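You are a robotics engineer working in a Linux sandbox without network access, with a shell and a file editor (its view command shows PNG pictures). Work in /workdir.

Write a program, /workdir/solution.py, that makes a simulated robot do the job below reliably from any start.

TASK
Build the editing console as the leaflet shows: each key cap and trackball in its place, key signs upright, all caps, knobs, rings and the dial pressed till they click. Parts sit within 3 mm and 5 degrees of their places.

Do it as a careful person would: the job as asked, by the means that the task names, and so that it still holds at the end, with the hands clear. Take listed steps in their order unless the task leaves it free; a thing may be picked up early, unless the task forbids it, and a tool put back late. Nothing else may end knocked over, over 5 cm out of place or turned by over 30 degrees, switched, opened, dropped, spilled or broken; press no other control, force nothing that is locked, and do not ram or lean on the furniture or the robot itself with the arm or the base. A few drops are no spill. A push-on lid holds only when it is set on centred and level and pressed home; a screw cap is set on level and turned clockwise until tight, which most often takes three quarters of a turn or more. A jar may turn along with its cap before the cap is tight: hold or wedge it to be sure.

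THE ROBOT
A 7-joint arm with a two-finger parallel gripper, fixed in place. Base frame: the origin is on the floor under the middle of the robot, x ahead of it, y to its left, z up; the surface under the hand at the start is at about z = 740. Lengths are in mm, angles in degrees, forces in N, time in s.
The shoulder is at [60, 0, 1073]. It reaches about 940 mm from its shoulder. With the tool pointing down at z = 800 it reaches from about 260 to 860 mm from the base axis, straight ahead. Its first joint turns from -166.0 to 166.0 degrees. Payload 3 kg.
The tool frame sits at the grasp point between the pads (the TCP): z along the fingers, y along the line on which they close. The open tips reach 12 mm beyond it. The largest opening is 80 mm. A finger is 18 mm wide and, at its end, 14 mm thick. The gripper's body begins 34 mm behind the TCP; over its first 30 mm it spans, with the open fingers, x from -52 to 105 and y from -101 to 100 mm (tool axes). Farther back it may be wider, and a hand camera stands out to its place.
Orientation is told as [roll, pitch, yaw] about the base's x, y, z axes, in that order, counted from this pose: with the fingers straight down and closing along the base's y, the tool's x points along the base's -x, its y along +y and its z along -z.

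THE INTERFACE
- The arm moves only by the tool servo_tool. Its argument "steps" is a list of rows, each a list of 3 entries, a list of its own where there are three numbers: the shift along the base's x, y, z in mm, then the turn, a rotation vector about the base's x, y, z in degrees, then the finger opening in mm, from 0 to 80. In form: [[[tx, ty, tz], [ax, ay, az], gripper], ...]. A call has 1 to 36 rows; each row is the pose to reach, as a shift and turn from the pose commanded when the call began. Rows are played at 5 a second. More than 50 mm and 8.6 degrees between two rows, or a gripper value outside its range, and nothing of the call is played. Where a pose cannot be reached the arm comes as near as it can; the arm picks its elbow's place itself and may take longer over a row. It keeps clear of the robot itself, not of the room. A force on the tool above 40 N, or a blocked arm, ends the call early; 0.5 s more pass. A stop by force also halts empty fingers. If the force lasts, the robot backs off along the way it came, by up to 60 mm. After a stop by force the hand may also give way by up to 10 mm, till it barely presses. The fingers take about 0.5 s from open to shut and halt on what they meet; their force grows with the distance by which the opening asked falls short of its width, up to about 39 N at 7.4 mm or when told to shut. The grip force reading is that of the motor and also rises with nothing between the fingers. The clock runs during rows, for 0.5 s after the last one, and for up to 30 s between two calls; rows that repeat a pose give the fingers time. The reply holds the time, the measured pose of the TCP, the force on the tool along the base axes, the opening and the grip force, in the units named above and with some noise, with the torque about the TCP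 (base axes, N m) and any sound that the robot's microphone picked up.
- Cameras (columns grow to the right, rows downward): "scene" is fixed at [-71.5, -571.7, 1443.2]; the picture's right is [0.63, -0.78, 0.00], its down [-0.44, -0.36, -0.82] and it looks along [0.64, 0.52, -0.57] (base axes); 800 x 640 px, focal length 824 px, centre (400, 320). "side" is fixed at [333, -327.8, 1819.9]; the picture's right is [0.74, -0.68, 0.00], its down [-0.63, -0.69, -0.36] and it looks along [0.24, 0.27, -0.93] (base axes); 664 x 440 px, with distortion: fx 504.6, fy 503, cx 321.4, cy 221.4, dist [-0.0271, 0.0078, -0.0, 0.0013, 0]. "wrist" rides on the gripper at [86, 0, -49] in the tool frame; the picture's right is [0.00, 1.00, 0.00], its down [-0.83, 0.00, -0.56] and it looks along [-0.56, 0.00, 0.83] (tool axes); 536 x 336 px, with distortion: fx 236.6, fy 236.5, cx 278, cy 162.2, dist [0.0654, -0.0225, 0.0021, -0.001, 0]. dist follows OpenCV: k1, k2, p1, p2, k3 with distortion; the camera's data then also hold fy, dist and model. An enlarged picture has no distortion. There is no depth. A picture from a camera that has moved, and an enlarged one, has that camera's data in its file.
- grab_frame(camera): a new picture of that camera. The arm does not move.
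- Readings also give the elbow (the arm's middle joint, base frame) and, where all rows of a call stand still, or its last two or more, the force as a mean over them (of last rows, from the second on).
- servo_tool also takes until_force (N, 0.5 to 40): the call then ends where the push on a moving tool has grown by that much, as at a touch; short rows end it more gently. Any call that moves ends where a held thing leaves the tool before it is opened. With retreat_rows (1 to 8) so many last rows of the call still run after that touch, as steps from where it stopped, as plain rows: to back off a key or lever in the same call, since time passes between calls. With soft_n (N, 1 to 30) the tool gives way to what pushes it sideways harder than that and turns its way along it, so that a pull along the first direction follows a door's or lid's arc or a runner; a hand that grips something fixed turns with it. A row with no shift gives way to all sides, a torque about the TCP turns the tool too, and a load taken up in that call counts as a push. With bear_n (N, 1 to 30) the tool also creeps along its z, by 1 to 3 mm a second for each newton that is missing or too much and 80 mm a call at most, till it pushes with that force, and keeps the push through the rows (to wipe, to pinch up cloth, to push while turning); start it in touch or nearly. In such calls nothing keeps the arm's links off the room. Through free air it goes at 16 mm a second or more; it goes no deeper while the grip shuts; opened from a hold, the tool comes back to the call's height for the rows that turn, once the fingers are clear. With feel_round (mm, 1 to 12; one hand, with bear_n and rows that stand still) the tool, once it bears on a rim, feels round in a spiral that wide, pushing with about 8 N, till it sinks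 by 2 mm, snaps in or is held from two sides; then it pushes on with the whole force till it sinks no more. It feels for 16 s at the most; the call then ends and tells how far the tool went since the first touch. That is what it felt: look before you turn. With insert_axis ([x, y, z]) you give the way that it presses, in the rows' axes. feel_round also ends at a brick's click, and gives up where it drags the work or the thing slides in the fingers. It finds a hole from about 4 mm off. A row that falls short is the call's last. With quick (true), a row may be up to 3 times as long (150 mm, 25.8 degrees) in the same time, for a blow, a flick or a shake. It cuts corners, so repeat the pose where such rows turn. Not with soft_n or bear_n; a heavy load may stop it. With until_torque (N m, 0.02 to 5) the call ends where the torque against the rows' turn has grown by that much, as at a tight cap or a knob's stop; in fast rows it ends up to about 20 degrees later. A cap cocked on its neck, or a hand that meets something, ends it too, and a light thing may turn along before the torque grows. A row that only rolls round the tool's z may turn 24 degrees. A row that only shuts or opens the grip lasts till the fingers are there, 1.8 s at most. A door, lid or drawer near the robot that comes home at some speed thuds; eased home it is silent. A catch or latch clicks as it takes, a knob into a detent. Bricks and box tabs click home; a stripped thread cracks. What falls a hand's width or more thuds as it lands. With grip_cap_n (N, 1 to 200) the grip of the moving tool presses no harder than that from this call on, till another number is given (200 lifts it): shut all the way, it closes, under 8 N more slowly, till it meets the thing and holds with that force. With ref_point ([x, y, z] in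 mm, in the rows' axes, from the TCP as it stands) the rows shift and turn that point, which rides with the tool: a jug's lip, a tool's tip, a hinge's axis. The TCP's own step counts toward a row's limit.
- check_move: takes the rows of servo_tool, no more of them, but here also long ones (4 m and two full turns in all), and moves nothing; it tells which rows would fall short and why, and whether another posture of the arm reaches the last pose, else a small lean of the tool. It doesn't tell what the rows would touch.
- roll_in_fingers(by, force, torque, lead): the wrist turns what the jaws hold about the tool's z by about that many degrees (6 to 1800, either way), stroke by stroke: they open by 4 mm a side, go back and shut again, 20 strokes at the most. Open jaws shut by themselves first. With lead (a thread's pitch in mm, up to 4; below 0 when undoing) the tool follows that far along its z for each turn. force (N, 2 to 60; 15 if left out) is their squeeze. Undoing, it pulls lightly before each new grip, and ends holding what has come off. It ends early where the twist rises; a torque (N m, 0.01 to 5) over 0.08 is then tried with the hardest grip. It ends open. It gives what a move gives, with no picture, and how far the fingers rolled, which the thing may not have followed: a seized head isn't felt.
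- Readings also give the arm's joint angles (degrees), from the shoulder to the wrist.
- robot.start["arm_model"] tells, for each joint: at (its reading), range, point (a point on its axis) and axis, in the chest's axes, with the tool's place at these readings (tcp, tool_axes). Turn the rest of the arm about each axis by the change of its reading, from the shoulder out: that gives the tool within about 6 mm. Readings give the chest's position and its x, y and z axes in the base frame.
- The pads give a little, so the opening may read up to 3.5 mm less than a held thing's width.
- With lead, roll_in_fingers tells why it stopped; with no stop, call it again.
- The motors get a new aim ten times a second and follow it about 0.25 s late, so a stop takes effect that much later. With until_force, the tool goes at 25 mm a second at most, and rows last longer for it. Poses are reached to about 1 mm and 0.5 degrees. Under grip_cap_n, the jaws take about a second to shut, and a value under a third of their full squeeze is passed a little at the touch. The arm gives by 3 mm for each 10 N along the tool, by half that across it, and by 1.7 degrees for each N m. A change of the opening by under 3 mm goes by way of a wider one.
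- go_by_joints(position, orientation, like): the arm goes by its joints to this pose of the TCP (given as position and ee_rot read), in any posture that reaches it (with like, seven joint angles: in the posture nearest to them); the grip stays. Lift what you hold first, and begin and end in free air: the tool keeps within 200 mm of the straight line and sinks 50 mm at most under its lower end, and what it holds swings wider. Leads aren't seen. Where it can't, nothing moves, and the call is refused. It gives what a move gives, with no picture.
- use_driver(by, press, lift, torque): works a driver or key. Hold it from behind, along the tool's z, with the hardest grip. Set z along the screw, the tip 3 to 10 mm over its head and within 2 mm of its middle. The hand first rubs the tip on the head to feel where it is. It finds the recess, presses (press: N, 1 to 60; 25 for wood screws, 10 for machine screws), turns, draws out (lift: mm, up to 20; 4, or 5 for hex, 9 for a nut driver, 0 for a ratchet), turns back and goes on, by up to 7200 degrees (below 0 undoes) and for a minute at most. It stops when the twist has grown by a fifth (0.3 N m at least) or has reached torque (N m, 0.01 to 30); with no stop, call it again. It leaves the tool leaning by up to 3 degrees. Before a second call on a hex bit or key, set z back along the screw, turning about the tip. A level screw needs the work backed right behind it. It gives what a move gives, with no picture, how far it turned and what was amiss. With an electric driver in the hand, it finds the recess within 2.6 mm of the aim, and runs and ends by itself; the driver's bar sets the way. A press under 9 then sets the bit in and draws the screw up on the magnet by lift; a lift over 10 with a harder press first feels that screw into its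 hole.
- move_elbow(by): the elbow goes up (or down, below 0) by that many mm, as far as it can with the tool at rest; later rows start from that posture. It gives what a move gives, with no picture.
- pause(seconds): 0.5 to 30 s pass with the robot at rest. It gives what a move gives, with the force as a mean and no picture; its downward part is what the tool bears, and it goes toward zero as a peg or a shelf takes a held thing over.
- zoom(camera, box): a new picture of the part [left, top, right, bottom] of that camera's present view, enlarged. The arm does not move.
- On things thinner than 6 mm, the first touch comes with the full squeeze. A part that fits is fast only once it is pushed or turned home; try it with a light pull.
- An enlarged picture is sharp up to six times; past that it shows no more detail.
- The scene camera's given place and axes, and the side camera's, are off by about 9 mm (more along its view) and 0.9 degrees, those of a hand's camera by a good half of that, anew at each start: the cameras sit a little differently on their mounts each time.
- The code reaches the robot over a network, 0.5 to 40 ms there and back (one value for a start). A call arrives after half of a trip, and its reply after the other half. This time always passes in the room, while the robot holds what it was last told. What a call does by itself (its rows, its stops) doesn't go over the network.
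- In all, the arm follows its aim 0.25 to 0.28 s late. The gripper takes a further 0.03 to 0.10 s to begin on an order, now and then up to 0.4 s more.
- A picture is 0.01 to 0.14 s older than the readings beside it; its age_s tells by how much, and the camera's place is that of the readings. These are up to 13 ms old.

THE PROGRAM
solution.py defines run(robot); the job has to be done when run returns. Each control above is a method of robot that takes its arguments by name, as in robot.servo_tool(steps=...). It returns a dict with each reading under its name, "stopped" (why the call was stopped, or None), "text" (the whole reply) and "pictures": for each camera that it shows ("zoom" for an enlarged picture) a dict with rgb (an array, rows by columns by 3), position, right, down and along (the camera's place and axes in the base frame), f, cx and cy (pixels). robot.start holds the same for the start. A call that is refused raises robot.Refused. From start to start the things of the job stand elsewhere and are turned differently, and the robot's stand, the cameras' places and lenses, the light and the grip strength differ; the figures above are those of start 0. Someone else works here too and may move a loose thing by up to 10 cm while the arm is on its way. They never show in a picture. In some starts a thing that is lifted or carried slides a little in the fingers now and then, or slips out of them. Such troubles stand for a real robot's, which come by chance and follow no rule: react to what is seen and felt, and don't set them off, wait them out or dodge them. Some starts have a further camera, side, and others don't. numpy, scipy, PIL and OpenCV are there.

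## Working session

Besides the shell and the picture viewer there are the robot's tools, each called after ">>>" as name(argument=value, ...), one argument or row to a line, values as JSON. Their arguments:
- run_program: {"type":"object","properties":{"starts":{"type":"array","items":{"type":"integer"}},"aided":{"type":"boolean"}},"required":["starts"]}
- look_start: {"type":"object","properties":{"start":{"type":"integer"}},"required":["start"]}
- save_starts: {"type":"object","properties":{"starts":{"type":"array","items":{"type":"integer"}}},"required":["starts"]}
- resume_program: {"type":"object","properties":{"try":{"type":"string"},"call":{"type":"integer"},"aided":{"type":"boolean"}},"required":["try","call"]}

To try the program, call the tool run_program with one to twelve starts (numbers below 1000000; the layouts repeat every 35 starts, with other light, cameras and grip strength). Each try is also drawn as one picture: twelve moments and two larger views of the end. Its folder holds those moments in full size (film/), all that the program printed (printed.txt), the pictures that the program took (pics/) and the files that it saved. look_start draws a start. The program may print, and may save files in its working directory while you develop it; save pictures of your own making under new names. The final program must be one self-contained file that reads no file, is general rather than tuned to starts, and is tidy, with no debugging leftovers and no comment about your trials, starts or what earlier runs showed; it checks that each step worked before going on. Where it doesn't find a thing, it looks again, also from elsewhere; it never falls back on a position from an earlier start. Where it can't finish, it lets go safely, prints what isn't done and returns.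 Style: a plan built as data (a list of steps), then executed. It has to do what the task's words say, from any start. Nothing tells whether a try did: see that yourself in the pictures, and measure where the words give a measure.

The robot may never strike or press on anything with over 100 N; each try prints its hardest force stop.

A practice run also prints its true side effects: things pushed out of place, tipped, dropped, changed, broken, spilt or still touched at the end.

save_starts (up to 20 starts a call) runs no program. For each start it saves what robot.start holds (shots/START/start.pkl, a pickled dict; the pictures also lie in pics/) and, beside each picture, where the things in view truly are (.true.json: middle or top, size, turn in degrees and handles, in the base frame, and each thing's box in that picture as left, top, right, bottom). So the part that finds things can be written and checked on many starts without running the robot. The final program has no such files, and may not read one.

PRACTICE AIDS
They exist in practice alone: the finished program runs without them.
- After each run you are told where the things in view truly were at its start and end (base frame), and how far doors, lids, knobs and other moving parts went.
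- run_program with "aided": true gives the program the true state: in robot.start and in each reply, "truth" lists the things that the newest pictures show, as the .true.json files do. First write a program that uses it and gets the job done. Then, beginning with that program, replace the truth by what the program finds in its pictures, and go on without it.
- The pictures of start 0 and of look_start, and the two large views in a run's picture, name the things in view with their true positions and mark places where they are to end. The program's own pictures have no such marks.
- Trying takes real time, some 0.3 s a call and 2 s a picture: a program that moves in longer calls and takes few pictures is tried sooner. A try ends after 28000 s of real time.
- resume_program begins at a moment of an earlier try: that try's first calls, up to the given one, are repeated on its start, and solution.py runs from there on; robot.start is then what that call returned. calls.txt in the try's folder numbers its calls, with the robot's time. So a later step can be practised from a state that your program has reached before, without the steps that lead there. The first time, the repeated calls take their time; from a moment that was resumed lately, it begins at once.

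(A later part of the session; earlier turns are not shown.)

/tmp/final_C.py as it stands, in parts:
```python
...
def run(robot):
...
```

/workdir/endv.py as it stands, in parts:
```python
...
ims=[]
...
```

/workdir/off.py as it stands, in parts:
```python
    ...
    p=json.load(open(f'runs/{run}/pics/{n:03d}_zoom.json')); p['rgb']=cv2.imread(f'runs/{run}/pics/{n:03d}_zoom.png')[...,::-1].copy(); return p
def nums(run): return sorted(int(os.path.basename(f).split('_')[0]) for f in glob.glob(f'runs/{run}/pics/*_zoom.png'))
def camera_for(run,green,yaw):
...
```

View /workdir/v/k.png

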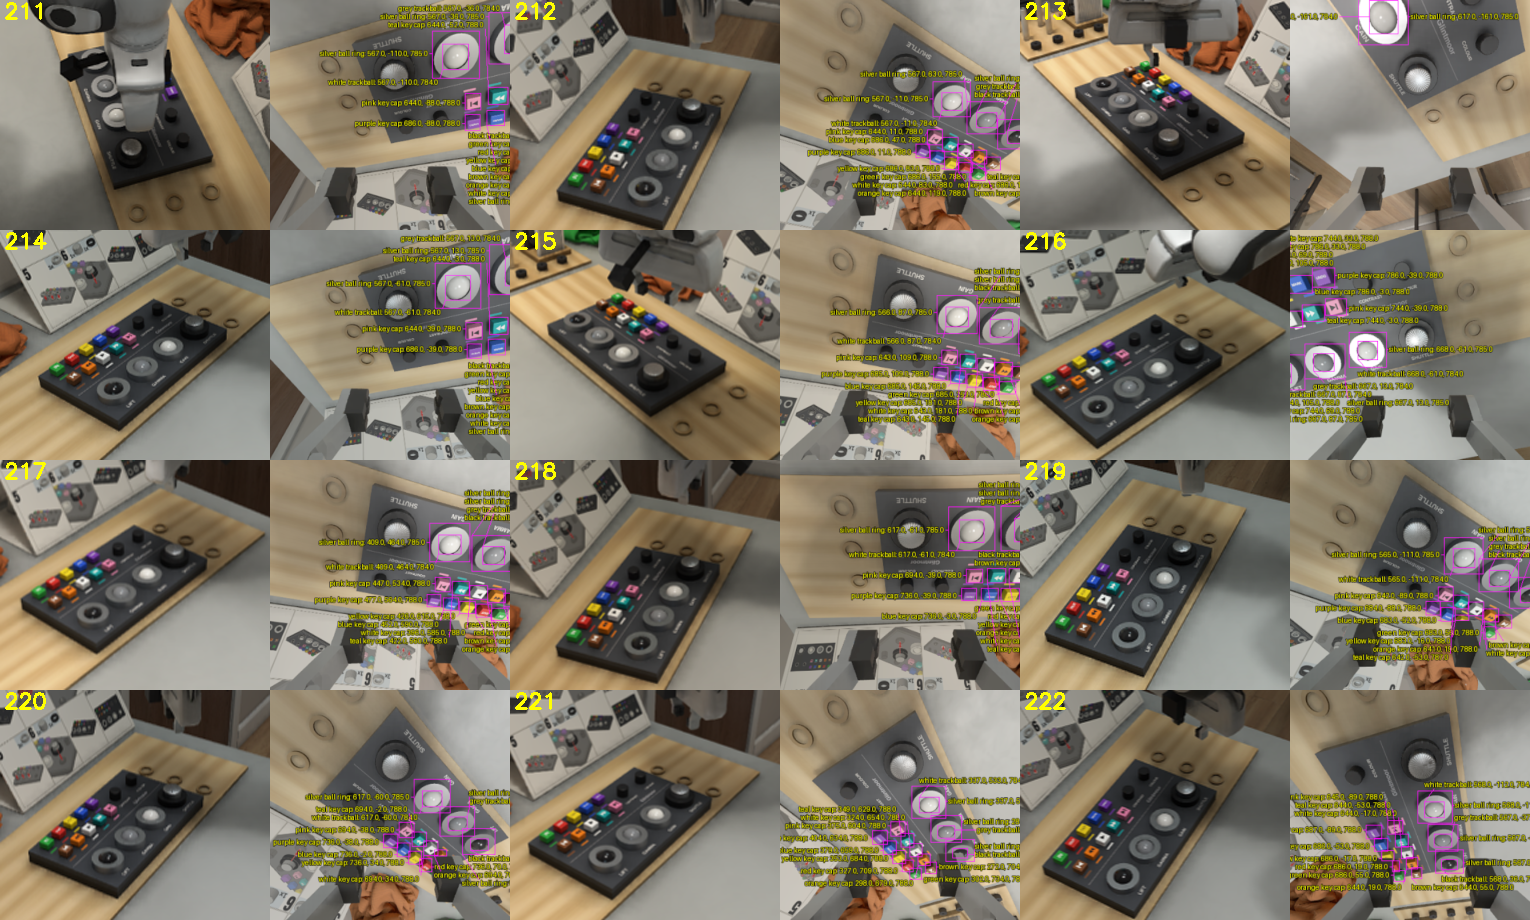

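>>> run_program(
  starts=[223,224,225,226,227,228,229,230,231,232,233,234],
)

```text
start 223: the program ran to its end; ended at 758 s after 543 calls; force stops 0; side effects: none; picture: runs/044_start223/film.png
truly, at the start (base frame, mm): black trackball middle [466.0, 236.0, 757.0], turned -65.0 degrees; grey trackball middle [445.0, 150.0, 757.0], turned -49.0 degrees; white trackball middle [655.0, 74.0, 757.0], turned 139.0 degrees; green key cap middle [249.0, 453.0, 746.0], turned 33.0 degrees; red key cap middle [165.0, 449.0, 746.0], turned 35.0 degrees; yellow key cap middle [220.0, 420.0, 746.0], turned 141.0 degrees; blue key cap middle [220.0, 691.0, 750.0], turned 28.0 degrees; purple key cap middle [598.0, 571.0, 755.0], turned -17.0 degrees; brown key cap middle [334.0, 716.0, 755.0], turned -44.0 degrees; orange key cap middle [377.0, 353.0, 746.0], turned -83.0 degrees; white key cap middle [438.0, 701.0, 755.0], turned 116.0 degrees; teal key cap middle [544.0, 613.0, 755.0], turned -131.0 degrees; pink key cap middle [500.0, 619.0, 755.0], turned 43.0 degrees; silver ball ring middle [767.0, 323.0, 756.0], turned 29.0 degrees; silver ball ring middle [763.0, 213.0, 754.0], turned 49.0 degrees; silver ball ring middle [719.0, 145.0, 752.0], turned 143.0 degrees
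truly, at the end (base frame, mm): black trackball middle [374.0, 497.0, 784.0], turned -65.0 degrees; grey trackball middle [426.0, 445.0, 784.0], turned -49.0 degrees; white trackball middle [478.0, 392.0, 784.0], turned 140.0 degrees; green key cap middle [445.0, 594.0, 788.0], turned -45.0 degrees; red key cap middle [471.0, 568.0, 788.0], turned -45.0 degrees; yellow key cap middle [496.0, 543.0, 788.0], turned -45.0 degrees; blue key cap middle [522.0, 517.0, 788.0], turned -45.0 degrees; purple key cap middle [547.0, 492.0, 788.0], turned -44.0 degrees; brown key cap middle [416.0, 564.0, 788.0], turned -45.0 degrees; orange key cap middle [441.0, 539.0, 788.0], turned -45.0 degrees; white key cap middle [466.0, 513.0, 788.0], turned -45.0 degrees; teal key cap middle [492.0, 487.0, 787.0], turned -45.0 degrees; pink key cap middle [517.0, 462.0, 787.0], turned -45.0 degrees; silver ball ring middle [374.0, 497.0, 785.0], turned 31.0 degrees; silver ball ring middle [426.0, 445.0, 785.0], turned 48.0 degrees; silver ball ring middle [478.0, 392.0, 785.0], turned 144.0 degrees
The console is built.

start 224: the program ran to its end; ended at 627 s after 451 calls; force stops 0; side effects: none; picture: runs/044_start224/film.png
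truly, at the start (base frame, mm): black trackball middle [576.0, -215.0, 766.0], turned 91.0 degrees; grey trackball middle [685.0, -195.0, 766.0], turned 90.0 degrees; white trackball middle [749.0, -92.0, 766.0], turned -117.0 degrees; green key cap middle [389.0, 218.0, 746.0], turned -20.0 degrees; red key cap middle [467.0, 276.0, 746.0], turned -51.0 degrees; yellow key cap middle [655.0, 291.0, 755.0], turned 140.0 degrees; blue key cap middle [673.0, 365.0, 755.0], turned -70.0 degrees; purple key cap middle [449.0, 15.0, 746.0], turned -157.0 degrees; brown key cap middle [709.0, 284.0, 755.0], turned 166.0 degrees; orange key cap middle [758.0, 72.0, 755.0], turned 86.0 degrees; white key cap middle [742.0, 186.0, 755.0], turned -155.0 degrees; teal key cap middle [442.0, 374.0, 746.0], turned 143.0 degrees; pink key cap middle [452.0, 213.0, 746.0], turned 170.0 degrees; silver ball ring middle [429.0, -233.0, 747.0], turned 85.0 degrees; silver ball ring middle [407.0, -138.0, 747.0], turned -167.0 degrees; silver ball ring middle [695.0, -346.0, 753.0], turned -106.0 degrees
truly, at the end (base frame, mm): black trackball middle [567.0, 136.0, 784.0], turned 90.0 degrees; grey trackball middle [567.0, 63.0, 784.0], turned 90.0 degrees; white trackball middle [567.0, -11.0, 784.0], turned -117.0 degrees; green key cap middle [686.0, 155.0, 788.0], turned -91.0 degrees; red key cap middle [686.0, 119.0, 788.0], turned -90.0 degrees; yellow key cap middle [686.0, 83.0, 788.0], turned -90.0 degrees; blue key cap middle [686.0, 47.0, 788.0], turned -90.0 degrees; purple key cap middle [686.0, 11.0, 788.0], turned -90.0 degrees; brown key cap middle [644.0, 155.0, 788.0], turned -91.0 degrees; orange key cap middle [644.0, 119.0, 788.0], turned -90.0 degrees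; white key cap middle [644.0, 83.0, 788.0], turned -90.0 degrees; teal key cap middle [644.0, 47.0, 788.0], turned -90.0 degrees; pink key cap middle [644.0, 11.0, 788.0], turned -90.0 degrees; silver ball ring middle [567.0, 63.0, 785.0], turned 129.0 degrees; silver ball ring middle [567.0, 137.0, 785.0], turned -168.0 degrees; silver ball ring middle [567.0, -11.0, 785.0], turned -106.0 degrees
The console is built.

start 225: the program ran to its end; ended at 906 s after 609 calls; force stops 0; side effects: none; picture: runs/044_start225/film.png
truly, at the start (base frame, mm): black trackball middle [695.0, -504.0, 757.0], turned -41.0 degrees; grey trackball middle [454.0, -318.0, 757.0], turned -112.0 degrees; white trackball middle [466.0, -101.0, 757.0], turned -96.0 degrees; green key cap middle [599.0, 58.0, 755.0], turned -99.0 degrees; red key cap middle [451.0, 188.0, 746.0], turned -13.0 degrees; yellow key cap middle [488.0, 92.0, 750.0], turned 153.0 degrees; blue key cap middle [689.0, 84.0, 755.0], turned -165.0 degrees; purple key cap middle [915.0, 224.0, 746.0], turned -121.0 degrees; brown key cap middle [439.0, 86.0, 746.0], turned 102.0 degrees; orange key cap middle [589.0, 209.0, 755.0], turned 53.0 degrees; white key cap middle [785.0, -58.0, 755.0], turned -150.0 degrees; teal key cap middle [755.0, 5.0, 755.0], turned 66.0 degrees; pink key cap middle [456.0, 31.0, 746.0], turned 119.0 degrees; silver ball ring middle [376.0, -320.0, 747.0], turned 1.0 degrees; silver ball ring middle [579.0, -493.0, 754.0], turned -87.0 degrees; silver ball ring middle [741.0, -395.0, 756.0], turned -76.0 degrees
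truly, at the end (base frame, mm): black trackball middle [567.0, -13.0, 784.0], turned -40.0 degrees; grey trackball middle [566.0, -87.0, 784.0], turned -113.0 degrees; white trackball middle [566.0, -161.0, 784.0], turned -96.0 degrees; green key cap middle [685.0, 5.0, 788.0], turned -90.0 degrees; red key cap middle [685.0, -31.0, 788.0], turned -90.0 degrees; yellow key cap middle [685.0, -67.0, 788.0], turned -90.0 degrees; blue key cap middle [686.0, -103.0, 788.0], turned -90.0 degrees; purple key cap middle [686.0, -139.0, 788.0], turned -90.0 degrees; brown key cap middle [643.0, 5.0, 788.0], turned -90.0 degrees; orange key cap middle [643.0, -31.0, 788.0], turned -91.0 degrees; white key cap middle [643.0, -67.0, 788.0], turned -91.0 degrees; teal key cap middle [644.0, -103.0, 788.0], turned -89.0 degrees; pink key cap middle [644.0, -139.0, 788.0], turned -90.0 degrees; silver ball ring middle [566.0, -87.0, 785.0], turned -44.0 degrees; silver ball ring middle [567.0, -161.0, 785.0], turned -87.0 degrees; silver ball ring middle [566.0, -13.0, 785.0], turned -74.0 degrees
The console is built.

start 226: the program ran to its end; ended at 731 s after 529 calls; force stops 0; side effects: none; picture: runs/044_start226/film.png
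truly, at the start (base frame, mm): black trackball middle [435.0, -170.0, 757.0], turned -118.0 degrees; grey trackball middle [382.0, -397.0, 757.0], turned -104.0 degrees; white trackball middle [670.0, -458.0, 757.0], turned 165.0 degrees; green key cap middle [764.0, -42.0, 755.0], turned -68.0 degrees; red key cap middle [580.0, 266.0, 755.0], turned -77.0 degrees; yellow key cap middle [789.0, 73.0, 755.0], turned 80.0 degrees; blue key cap middle [653.0, 149.0, 755.0], turned 162.0 degrees; purple key cap middle [396.0, 155.0, 746.0], turned -23.0 degrees; brown key cap middle [551.0, 186.0, 755.0], turned 39.0 degrees; orange key cap middle [447.0, 127.0, 746.0], turned 118.0 degrees; white key cap middle [464.0, 201.0, 746.0], turned -76.0 degrees; teal key cap middle [856.0, 248.0, 746.0], turned 62.0 degrees; pink key cap middle [619.0, 264.0, 755.0], turned -91.0 degrees; silver ball ring middle [550.0, -380.0, 756.0], turned -90.0 degrees; silver ball ring middle [645.0, -380.0, 756.0], turned -90.0 degrees; silver ball ring middle [773.0, -400.0, 756.0], turned 59.0 degrees
truly, at the end (base frame, mm): black trackball middle [567.0, 37.0, 784.0], turned -118.0 degrees; grey trackball middle [567.0, -37.0, 784.0], turned -104.0 degrees; white trackball middle [567.0, -111.0, 784.0], turned 163.0 degrees; green key cap middle [686.0, 55.0, 788.0], turned -90.0 degrees; red key cap middle [686.0, 19.0, 788.0], turned -90.0 degrees; yellow key cap middle [686.0, -17.0, 788.0], turned -90.0 degrees; blue key cap middle [686.0, -53.0, 788.0], turned -90.0 degrees; purple key cap middle [686.0, -89.0, 788.0], turned -90.0 degrees; brown key cap middle [644.0, 55.0, 788.0], turned -90.0 degrees; orange key cap middle [644.0, 19.0, 788.0], turned -91.0 degrees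; white key cap middle [644.0, -17.0, 788.0], turned -90.0 degrees; teal key cap middle [644.0, -53.0, 788.0], turned -92.0 degrees; pink key cap middle [644.0, -89.0, 788.0], turned -89.0 degrees; silver ball ring middle [567.0, 37.0, 785.0], turned -90.0 degrees; silver ball ring middle [567.0, -111.0, 785.0], turned -94.0 degrees; silver ball ring middle [567.0, -37.0, 785.0], turned 59.0 degrees
The console is built.

start 227: the program ran to its end; ended at 648 s after 473 calls; force stops 0; side effects: none; picture: runs/044_start227/film.png
truly, at the start (base frame, mm): black trackball middle [657.0, -420.0, 757.0], turned 160.0 degrees; grey trackball middle [776.0, -315.0, 766.0], turned 8.0 degrees; white trackball middle [679.0, -279.0, 766.0], turned -16.0 degrees; green key cap middle [500.0, 258.0, 754.0], turned 141.0 degrees; red key cap middle [772.0, 40.0, 755.0], turned -145.0 degrees; yellow key cap middle [772.0, 315.0, 755.0], turned 95.0 degrees; blue key cap middle [613.0, 248.0, 755.0], turned -11.0 degrees; purple key cap middle [526.0, 189.0, 755.0], turned 40.0 degrees; brown key cap middle [468.0, 136.0, 746.0], turned 177.0 degrees; orange key cap middle [372.0, 191.0, 746.0], turned 57.0 degrees; white key cap middle [422.0, 144.0, 746.0], turned -150.0 degrees; teal key cap middle [739.0, 231.0, 755.0], turned 131.0 degrees; pink key cap middle [650.0, 238.0, 755.0], turned 159.0 degrees; silver ball ring middle [558.0, -382.0, 756.0], turned 128.0 degrees; silver ball ring middle [453.0, -44.0, 747.0], turned -151.0 degrees; silver ball ring middle [763.0, -414.0, 747.0], turned 174.0 degrees
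truly, at the end (base frame, mm): black trackball middle [567.0, 87.0, 784.0], turned 160.0 degrees; grey trackball middle [567.0, 13.0, 784.0], turned 8.0 degrees; white trackball middle [567.0, -61.0, 784.0], turned -17.0 degrees; green key cap middle [686.0, 105.0, 788.0], turned -90.0 degrees; red key cap middle [686.0, 69.0, 788.0], turned -90.0 degrees; yellow key cap middle [686.0, 33.0, 788.0], turned -89.0 degrees; blue key cap middle [686.0, -3.0, 788.0], turned -90.0 degrees; purple key cap middle [686.0, -39.0, 788.0], turned -90.0 degrees; brown key cap middle [644.0, 105.0, 788.0], turned -90.0 degrees; orange key cap middle [644.0, 69.0, 788.0], turned -90.0 degrees; white key cap middle [644.0, 33.0, 788.0], turned -91.0 degrees; teal key cap middle [644.0, -3.0, 788.0], turned -90.0 degrees; pink key cap middle [644.0, -39.0, 788.0], turned -90.0 degrees; silver ball ring middle [567.0, -61.0, 785.0], turned 127.0 degrees; silver ball ring middle [567.0, 87.0, 785.0], turned -150.0 degrees; silver ball ring middle [567.0, 13.0, 785.0], turned 161.0 degrees
The console is built.

start 228: the program ran to its end; ended at 748 s after 527 calls; force stops 0; side effects: none; picture: runs/044_start228/film.png
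truly, at the start (base frame, mm): black trackball middle [436.0, -224.0, 757.0], turned -167.0 degrees; grey trackball middle [563.0, -221.0, 766.0], turned 14.0 degrees; white trackball middle [784.0, -101.0, 766.0], turned 179.0 degrees; green key cap middle [494.0, 254.0, 751.0], turned -31.0 degrees; red key cap middle [495.0, 463.0, 751.0], turned -99.0 degrees; yellow key cap middle [765.0, 457.0, 755.0], turned 66.0 degrees; blue key cap middle [430.0, 151.0, 746.0], turned -174.0 degrees; purple key cap middle [774.0, 341.0, 755.0], turned 50.0 degrees; brown key cap middle [746.0, 145.0, 755.0], turned 176.0 degrees; orange key cap middle [546.0, 320.0, 755.0], turned 28.0 degrees; white key cap middle [412.0, 232.0, 746.0], turned -104.0 degrees; teal key cap middle [768.0, 89.0, 755.0], turned 61.0 degrees; pink key cap middle [401.0, 378.0, 746.0], turned 156.0 degrees; silver ball ring middle [381.0, -36.0, 747.0], turned -30.0 degrees; silver ball ring middle [659.0, -239.0, 754.0], turned 11.0 degrees; silver ball ring middle [542.0, -98.0, 756.0], turned 65.0 degrees
truly, at the end (base frame, mm): black trackball middle [567.0, 237.0, 784.0], turned -167.0 degrees; grey trackball middle [567.0, 163.0, 784.0], turned 15.0 degrees; white trackball middle [567.0, 89.0, 784.0], turned 175.0 degrees; green key cap middle [686.0, 255.0, 788.0], turned -89.0 degrees; red key cap middle [686.0, 219.0, 788.0], turned -90.0 degrees; yellow key cap middle [686.0, 183.0, 788.0], turned -90.0 degrees; blue key cap middle [686.0, 147.0, 788.0], turned -90.0 degrees; purple key cap middle [686.0, 111.0, 788.0], turned -89.0 degrees; brown key cap middle [644.0, 255.0, 788.0], turned -90.0 degrees; orange key cap middle [644.0, 219.0, 788.0], turned -89.0 degrees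; white key cap middle [644.0, 183.0, 788.0], turned -90.0 degrees; teal key cap middle [644.0, 147.0, 788.0], turned -90.0 degrees; pink key cap middle [644.0, 111.0, 788.0], turned -90.0 degrees; silver ball ring middle [567.0, 237.0, 785.0], turned -29.0 degrees; silver ball ring middle [567.0, 89.0, 785.0], turned 11.0 degrees; silver ball ring middle [567.0, 163.0, 785.0], turned 64.0 degrees
The console is built.

start 229: the program ran to its end; ended at 866 s after 576 calls; force stops 0; side effects: none; picture: runs/044_start229/film.png
truly, at the start (base frame, mm): black trackball middle [435.0, -72.0, 757.0], turned 90.0 degrees; grey trackball middle [760.0, -507.0, 757.0], turned -105.0 degrees; white trackball middle [455.0, -518.0, 757.0], turned 165.0 degrees; green key cap middle [800.0, -173.0, 754.0], turned 124.0 degrees; red key cap middle [538.0, 238.0, 750.0], turned -160.0 degrees; yellow key cap middle [508.0, 88.0, 755.0], turned -93.0 degrees; blue key cap middle [701.0, 148.0, 755.0], turned 97.0 degrees; purple key cap middle [698.0, 193.0, 755.0], turned 15.0 degrees; brown key cap middle [773.0, -107.0, 755.0], turned 81.0 degrees; orange key cap middle [351.0, 113.0, 746.0], turned -129.0 degrees; white key cap middle [750.0, 41.0, 755.0], turned -6.0 degrees; teal key cap middle [659.0, 191.0, 755.0], turned 153.0 degrees; pink key cap middle [743.0, -7.0, 755.0], turned 163.0 degrees; silver ball ring middle [647.0, -498.0, 753.0], turned 154.0 degrees; silver ball ring middle [354.0, -308.0, 747.0], turned 57.0 degrees; silver ball ring middle [740.0, -430.0, 756.0], turned -90.0 degrees
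truly, at the end (base frame, mm): black trackball middle [567.0, -13.0, 784.0], turned 91.0 degrees; grey trackball middle [567.0, -87.0, 784.0], turned -107.0 degrees; white trackball middle [567.0, -161.0, 784.0], turned 165.0 degrees; green key cap middle [686.0, 5.0, 788.0], turned -89.0 degrees; red key cap middle [686.0, -31.0, 788.0], turned -90.0 degrees; yellow key cap middle [686.0, -67.0, 788.0], turned -90.0 degrees; blue key cap middle [686.0, -103.0, 788.0], turned -90.0 degrees; purple key cap middle [686.0, -139.0, 788.0], turned -90.0 degrees; brown key cap middle [644.0, 5.0, 788.0], turned -89.0 degrees; orange key cap middle [644.0, -31.0, 788.0], turned -91.0 degrees; white key cap middle [644.0, -67.0, 788.0], turned -90.0 degrees; teal key cap middle [644.0, -103.0, 788.0], turned -90.0 degrees; pink key cap middle [644.0, -139.0, 788.0], turned -90.0 degrees; silver ball ring middle [567.0, -161.0, 785.0], turned 155.0 degrees; silver ball ring middle [567.0, -87.0, 785.0], turned 57.0 degrees; silver ball ring middle [567.0, -13.0, 785.0], turned -90.0 degrees
The console is built.

start 230: the program ran to its end; ended at 793 s after 572 calls; force stops 0; side effects: none; picture: runs/044_start230/film.png
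truly, at the start (base frame, mm): black trackball middle [749.0, -319.0, 766.0], turned 87.0 degrees; grey trackball middle [776.0, -48.0, 766.0], turned 161.0 degrees; white trackball middle [555.0, -461.0, 757.0], turned 24.0 degrees; green key cap middle [506.0, 213.0, 755.0], turned 153.0 degrees; red key cap middle [477.0, -137.0, 746.0], turned 111.0 degrees; yellow key cap middle [573.0, 276.0, 753.0], turned -152.0 degrees; blue key cap middle [438.0, 134.0, 746.0], turned -47.0 degrees; purple key cap middle [551.0, 222.0, 755.0], turned 147.0 degrees; brown key cap middle [777.0, -110.0, 755.0], turned 50.0 degrees; orange key cap middle [606.0, 196.0, 755.0], turned -163.0 degrees; white key cap middle [673.0, 276.0, 753.0], turned 140.0 degrees; teal key cap middle [624.0, 110.0, 755.0], turned -131.0 degrees; pink key cap middle [436.0, -49.0, 746.0], turned -98.0 degrees; silver ball ring middle [457.0, -302.0, 747.0], turned -169.0 degrees; silver ball ring middle [660.0, -411.0, 756.0], turned 119.0 degrees; silver ball ring middle [760.0, -402.0, 756.0], turned 26.0 degrees
truly, at the end (base frame, mm): black trackball middle [564.0, 37.0, 784.0], turned 87.0 degrees; grey trackball middle [566.0, -38.0, 784.0], turned 166.0 degrees; white trackball middle [566.0, -111.0, 784.0], turned 28.0 degrees; green key cap middle [683.0, 56.0, 788.0], turned -90.0 degrees; red key cap middle [684.0, 20.0, 788.0], turned -89.0 degrees; yellow key cap middle [684.0, -16.0, 788.0], turned -89.0 degrees; blue key cap middle [684.0, -52.0, 788.0], turned -89.0 degrees; purple key cap middle [685.0, -88.0, 788.0], turned -90.0 degrees; brown key cap middle [641.0, 56.0, 788.0], turned -89.0 degrees; orange key cap middle [642.0, 20.0, 788.0], turned -90.0 degrees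; white key cap middle [642.0, -16.0, 788.0], turned -89.0 degrees; teal key cap middle [642.0, -52.0, 788.0], turned -90.0 degrees; pink key cap middle [643.0, -88.0, 788.0], turned -89.0 degrees; silver ball ring middle [564.0, 37.0, 785.0], turned -168.0 degrees; silver ball ring middle [566.0, -111.0, 785.0], turned 120.0 degrees; silver ball ring middle [565.0, -37.0, 785.0], turned 11.0 degrees
The console is built.

start 231: the program ran to its end; ended at 817 s after 534 calls; force stops 0; side effects: none; picture: runs/044_start231/film.png
truly, at the start (base frame, mm): black trackball middle [689.0, -403.0, 757.0], turned -151.0 degrees; grey trackball middle [805.0, -66.0, 766.0], turned -123.0 degrees; white trackball middle [507.0, -65.0, 757.0], turned 166.0 degrees; green key cap middle [751.0, 264.0, 755.0], turned 107.0 degrees; red key cap middle [652.0, 303.0, 755.0], turned 110.0 degrees; yellow key cap middle [828.0, 133.0, 755.0], turned 53.0 degrees; blue key cap middle [761.0, 209.0, 755.0], turned 180.0 degrees; purple key cap middle [483.0, 307.0, 746.0], turned 21.0 degrees; brown key cap middle [823.0, 2.0, 755.0], turned -127.0 degrees; orange key cap middle [823.0, 52.0, 755.0], turned -92.0 degrees; white key cap middle [546.0, 235.0, 751.0], turned 1.0 degrees; teal key cap middle [598.0, 205.0, 755.0], turned -53.0 degrees; pink key cap middle [444.0, 146.0, 746.0], turned 17.0 degrees; silver ball ring middle [805.0, -347.0, 756.0], turned 142.0 degrees; silver ball ring middle [711.0, -332.0, 756.0], turned 0.0 degrees; silver ball ring middle [448.0, -362.0, 747.0], turned 92.0 degrees
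truly, at the end (base frame, mm): black trackball middle [617.0, 87.0, 784.0], turned -151.0 degrees; grey trackball middle [617.0, 13.0, 784.0], turned -124.0 degrees; white trackball middle [617.0, -61.0, 784.0], turned 167.0 degrees; green key cap middle [735.0, 105.0, 788.0], turned -90.0 degrees; red key cap middle [735.0, 69.0, 788.0], turned -90.0 degrees; yellow key cap middle [736.0, 33.0, 788.0], turned -89.0 degrees; blue key cap middle [736.0, -3.0, 788.0], turned -90.0 degrees; purple key cap middle [736.0, -39.0, 788.0], turned -89.0 degrees; brown key cap middle [693.0, 105.0, 788.0], turned -90.0 degrees; orange key cap middle [693.0, 69.0, 788.0], turned -90.0 degrees; white key cap middle [694.0, 33.0, 788.0], turned -90.0 degrees; teal key cap middle [694.0, -3.0, 788.0], turned -89.0 degrees; pink key cap middle [694.0, -39.0, 788.0], turned -90.0 degrees; silver ball ring middle [617.0, -61.0, 785.0], turned 118.0 degrees; silver ball ring middle [617.0, 13.0, 785.0], turned -45.0 degrees; silver ball ring middle [616.0, 87.0, 785.0], turned 92.0 degrees
The console is built.

start 232: the program ran to its end; ended at 657 s after 483 calls; force stops 0; side effects: none; picture: runs/044_start232/film.png
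truly, at the start (base frame, mm): black trackball middle [851.0, -78.0, 766.0], turned -3.0 degrees; grey trackball middle [514.0, -129.0, 757.0], turned -15.0 degrees; white trackball middle [736.0, -409.0, 757.0], turned 124.0 degrees; green key cap middle [854.0, -14.0, 755.0], turned -109.0 degrees; red key cap middle [841.0, 216.0, 755.0], turned -156.0 degrees; yellow key cap middle [641.0, 185.0, 755.0], turned -15.0 degrees; blue key cap middle [482.0, 250.0, 746.0], turned 152.0 degrees; purple key cap middle [840.0, 155.0, 755.0], turned -29.0 degrees; brown key cap middle [520.0, 132.0, 746.0], turned -158.0 degrees; orange key cap middle [475.0, 154.0, 746.0], turned -171.0 degrees; white key cap middle [540.0, 71.0, 746.0], turned 2.0 degrees; teal key cap middle [556.0, 194.0, 746.0], turned -103.0 degrees; pink key cap middle [742.0, 310.0, 755.0], turned -70.0 degrees; silver ball ring middle [524.0, -56.0, 747.0], turned 121.0 degrees; silver ball ring middle [636.0, -332.0, 756.0], turned 37.0 degrees; silver ball ring middle [859.0, -313.0, 756.0], turned -81.0 degrees
truly, at the end (base frame, mm): black trackball middle [667.0, 87.0, 784.0], turned -4.0 degrees; grey trackball middle [668.0, 13.0, 784.0], turned -16.0 degrees; white trackball middle [668.0, -61.0, 784.0], turned 125.0 degrees; green key cap middle [786.0, 106.0, 788.0], turned -90.0 degrees; red key cap middle [786.0, 70.0, 788.0], turned -89.0 degrees; yellow key cap middle [786.0, 34.0, 788.0], turned -89.0 degrees; blue key cap middle [786.0, -2.0, 788.0], turned -90.0 degrees; purple key cap middle [787.0, -38.0, 788.0], turned -90.0 degrees; brown key cap middle [744.0, 105.0, 788.0], turned -90.0 degrees; orange key cap middle [744.0, 69.0, 788.0], turned -89.0 degrees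; white key cap middle [744.0, 33.0, 788.0], turned -90.0 degrees; teal key cap middle [744.0, -3.0, 788.0], turned -90.0 degrees; pink key cap middle [745.0, -39.0, 788.0], turned -90.0 degrees; silver ball ring middle [667.0, 13.0, 785.0], turned 120.0 degrees; silver ball ring middle [667.0, 87.0, 785.0], turned 36.0 degrees; silver ball ring middle [668.0, -61.0, 785.0], turned -80.0 degrees
The console is built.

start 233: the program ran to its end; ended at 708 s after 518 calls; force stops 0; side effects: none; picture: runs/044_start233/film.png
truly, at the start (base frame, mm): black trackball middle [433.0, -311.0, 757.0], turned -150.0 degrees; grey trackball middle [737.0, -381.0, 766.0], turned -24.0 degrees; white trackball middle [429.0, -433.0, 757.0], turned -115.0 degrees; green key cap middle [562.0, 235.0, 750.0], turned -147.0 degrees; red key cap middle [453.0, -193.0, 746.0], turned -23.0 degrees; yellow key cap middle [663.0, 149.0, 755.0], turned 10.0 degrees; blue key cap middle [468.0, -5.0, 746.0], turned 47.0 degrees; purple key cap middle [509.0, 229.0, 751.0], turned 93.0 degrees; brown key cap middle [573.0, 68.0, 755.0], turned 3.0 degrees; orange key cap middle [469.0, 39.0, 746.0], turned 75.0 degrees; white key cap middle [585.0, 120.0, 755.0], turned -75.0 degrees; teal key cap middle [743.0, -154.0, 755.0], turned -31.0 degrees; pink key cap middle [672.0, 205.0, 755.0], turned -179.0 degrees; silver ball ring middle [561.0, -467.0, 756.0], turned -176.0 degrees; silver ball ring middle [645.0, -430.0, 756.0], turned -90.0 degrees; silver ball ring middle [750.0, -464.0, 756.0], turned 29.0 degrees
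truly, at the end (base frame, mm): black trackball middle [567.0, -13.0, 784.0], turned -152.0 degrees; grey trackball middle [568.0, -87.0, 784.0], turned -23.0 degrees; white trackball middle [568.0, -161.0, 784.0], turned -104.0 degrees; green key cap middle [686.0, 5.0, 788.0], turned -90.0 degrees; red key cap middle [686.0, -31.0, 788.0], turned -90.0 degrees; yellow key cap middle [686.0, -67.0, 788.0], turned -90.0 degrees; blue key cap middle [686.0, -103.0, 788.0], turned -90.0 degrees; purple key cap middle [686.0, -139.0, 788.0], turned -91.0 degrees; brown key cap middle [644.0, 5.0, 788.0], turned -90.0 degrees; orange key cap middle [644.0, -31.0, 788.0], turned -90.0 degrees; white key cap middle [644.0, -67.0, 788.0], turned -90.0 degrees; teal key cap middle [644.0, -103.0, 788.0], turned -91.0 degrees; pink key cap middle [644.0, -139.0, 788.0], turned -90.0 degrees; silver ball ring middle [567.0, -13.0, 785.0], turned -179.0 degrees; silver ball ring middle [567.0, -87.0, 785.0], turned -75.0 degrees; silver ball ring middle [568.0, -161.0, 785.0], turned 15.0 degrees
The console is built.

start 234: the program ran to its end; ended at 842 s after 574 calls; force stops 0; side effects: none; picture: runs/044_start234/film.png
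truly, at the start (base frame, mm): black trackball middle [775.0, -213.0, 766.0], turned -48.0 degrees; grey trackball middle [466.0, -433.0, 757.0], turned -158.0 degrees; white trackball middle [539.0, -444.0, 766.0], turned -164.0 degrees; green key cap middle [559.0, 211.0, 755.0], turned -71.0 degrees; red key cap middle [694.0, 83.0, 755.0], turned 72.0 degrees; yellow key cap middle [842.0, 181.0, 746.0], turned -117.0 degrees; blue key cap middle [437.0, 63.0, 746.0], turned -9.0 degrees; purple key cap middle [474.0, 115.0, 746.0], turned -8.0 degrees; brown key cap middle [740.0, -60.0, 755.0], turned -115.0 degrees; orange key cap middle [690.0, 163.0, 755.0], turned -138.0 degrees; white key cap middle [652.0, 78.0, 755.0], turned 74.0 degrees; teal key cap middle [771.0, -160.0, 755.0], turned -102.0 degrees; pink key cap middle [419.0, 179.0, 746.0], turned 167.0 degrees; silver ball ring middle [417.0, -178.0, 747.0], turned 13.0 degrees; silver ball ring middle [390.0, -273.0, 747.0], turned 7.0 degrees; silver ball ring middle [765.0, -387.0, 756.0], turned 8.0 degrees
truly, at the end (base frame, mm): black trackball middle [565.0, -13.0, 784.0], turned -46.0 degrees; grey trackball middle [566.0, -86.0, 784.0], turned -157.0 degrees; white trackball middle [567.0, -160.0, 784.0], turned -164.0 degrees; green key cap middle [684.0, 7.0, 788.0], turned -89.0 degrees; red key cap middle [684.0, -29.0, 788.0], turned -89.0 degrees; yellow key cap middle [685.0, -65.0, 788.0], turned -90.0 degrees; blue key cap middle [685.0, -101.0, 788.0], turned -89.0 degrees; purple key cap middle [686.0, -137.0, 788.0], turned -89.0 degrees; brown key cap middle [642.0, 6.0, 788.0], turned -89.0 degrees; orange key cap middle [642.0, -30.0, 788.0], turned -90.0 degrees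; white key cap middle [643.0, -66.0, 788.0], turned -90.0 degrees; teal key cap middle [643.0, -102.0, 788.0], turned -88.0 degrees; pink key cap middle [644.0, -138.0, 788.0], turned -89.0 degrees; silver ball ring middle [567.0, -160.0, 785.0], turned -3.0 degrees; silver ball ring middle [565.0, -12.0, 785.0], turned 9.0 degrees; silver ball ring middle [566.0, -86.0, 785.0], turned -6.0 degrees
The console is built.
```

```bash
cd /workdir && md5sum solution.py /tmp/final_C.py && python3 endv.py 044 && cp v/k.png v/end044.png && python3 - <<E
import glob,cv2,numpy as np
# pictures round the places where a grasp was followed by a new search
def strip(run,zs):
    fs=sorted(glob.glob(f'runs/{run}/pics/*_zoom.png')); ims=[]
    for z in zs:
        if z>len(fs): ims.append(np.zeros((160,250,3),np.uint8)); continue
        im=cv2.imread(fs[z-1]); s=min(250/im.shape[1],160/im.shape[0]); im=cv2.resize(im,None,fx=s,fy=s,interpolation=cv2.INTER_AREA); o=np.zeros((160,250,3),np.uint8); o[:im.shape[0],:im.shape[1]]=im[:160,:250]
        cv2.putText(o,f'{run[-3:]} Z{z}',(4,14),0,.5,(0,255,255),1); ims.append(o)
    print(run,len(fs))
    return np.hstack(ims)
cv2.imwrite('v/slips.png',np.vstack([strip('041_start205',[49,50,51,52,53,54]),strip('041_start205',[146,147,148,155,156,157]),strip('041_start209',[59,60,61,62,63,64]),strip('041_start209',[128,129,130,131,145,146])]))
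E
```

```text
651c3e220c1398c2ca138ca762dafeeb  solution.py
651c3e220c1398c2ca138ca762dafeeb  /tmp/final_C.py
041_start205 171
041_start205 171
041_start209 186
041_start209 186
```

View /workdir/v/end044.png

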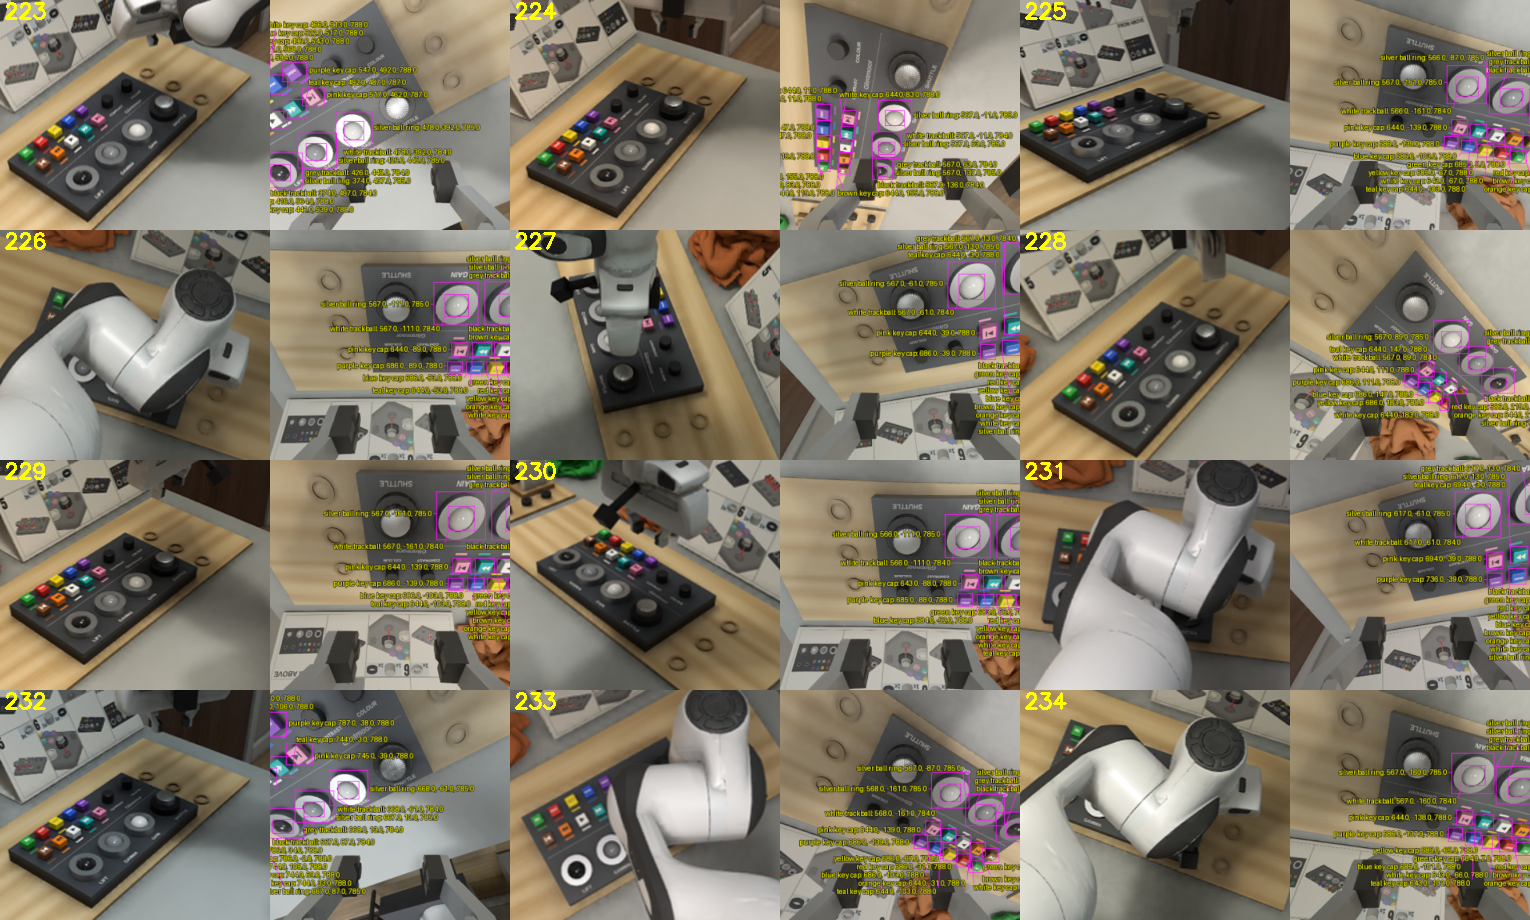

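View /workdir/v/slips.png

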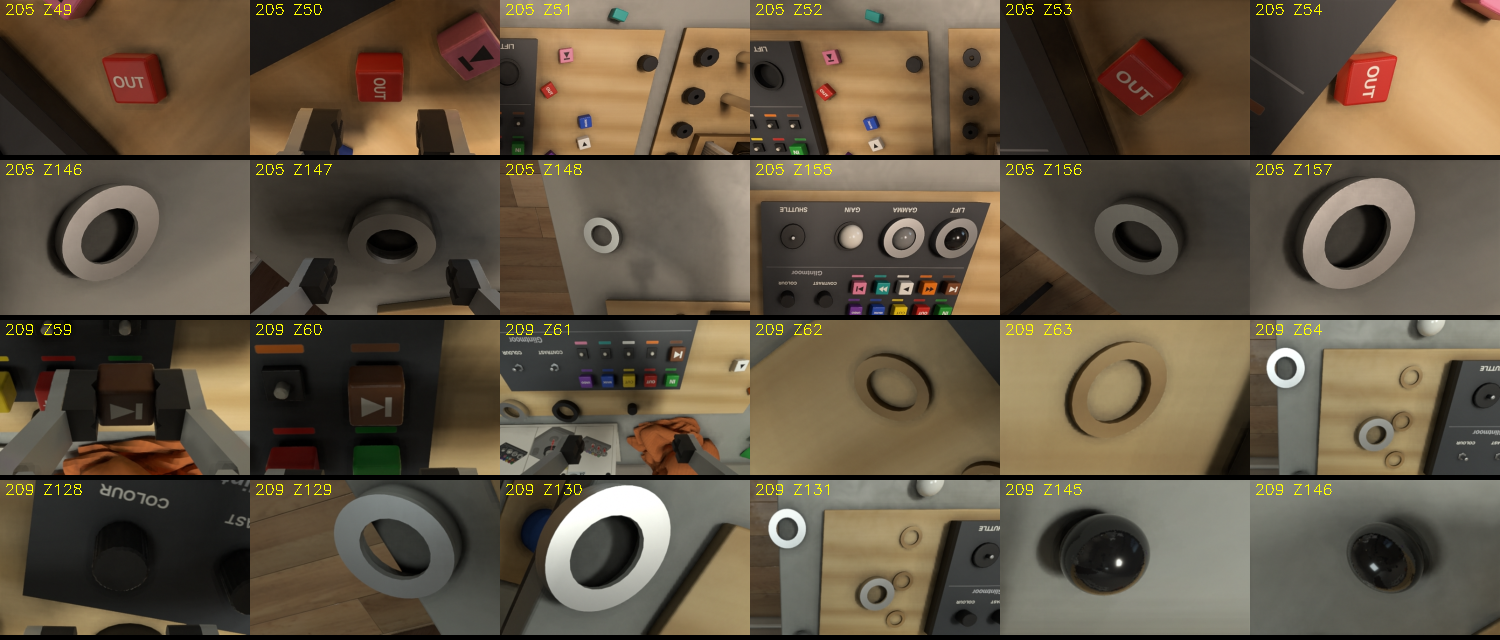

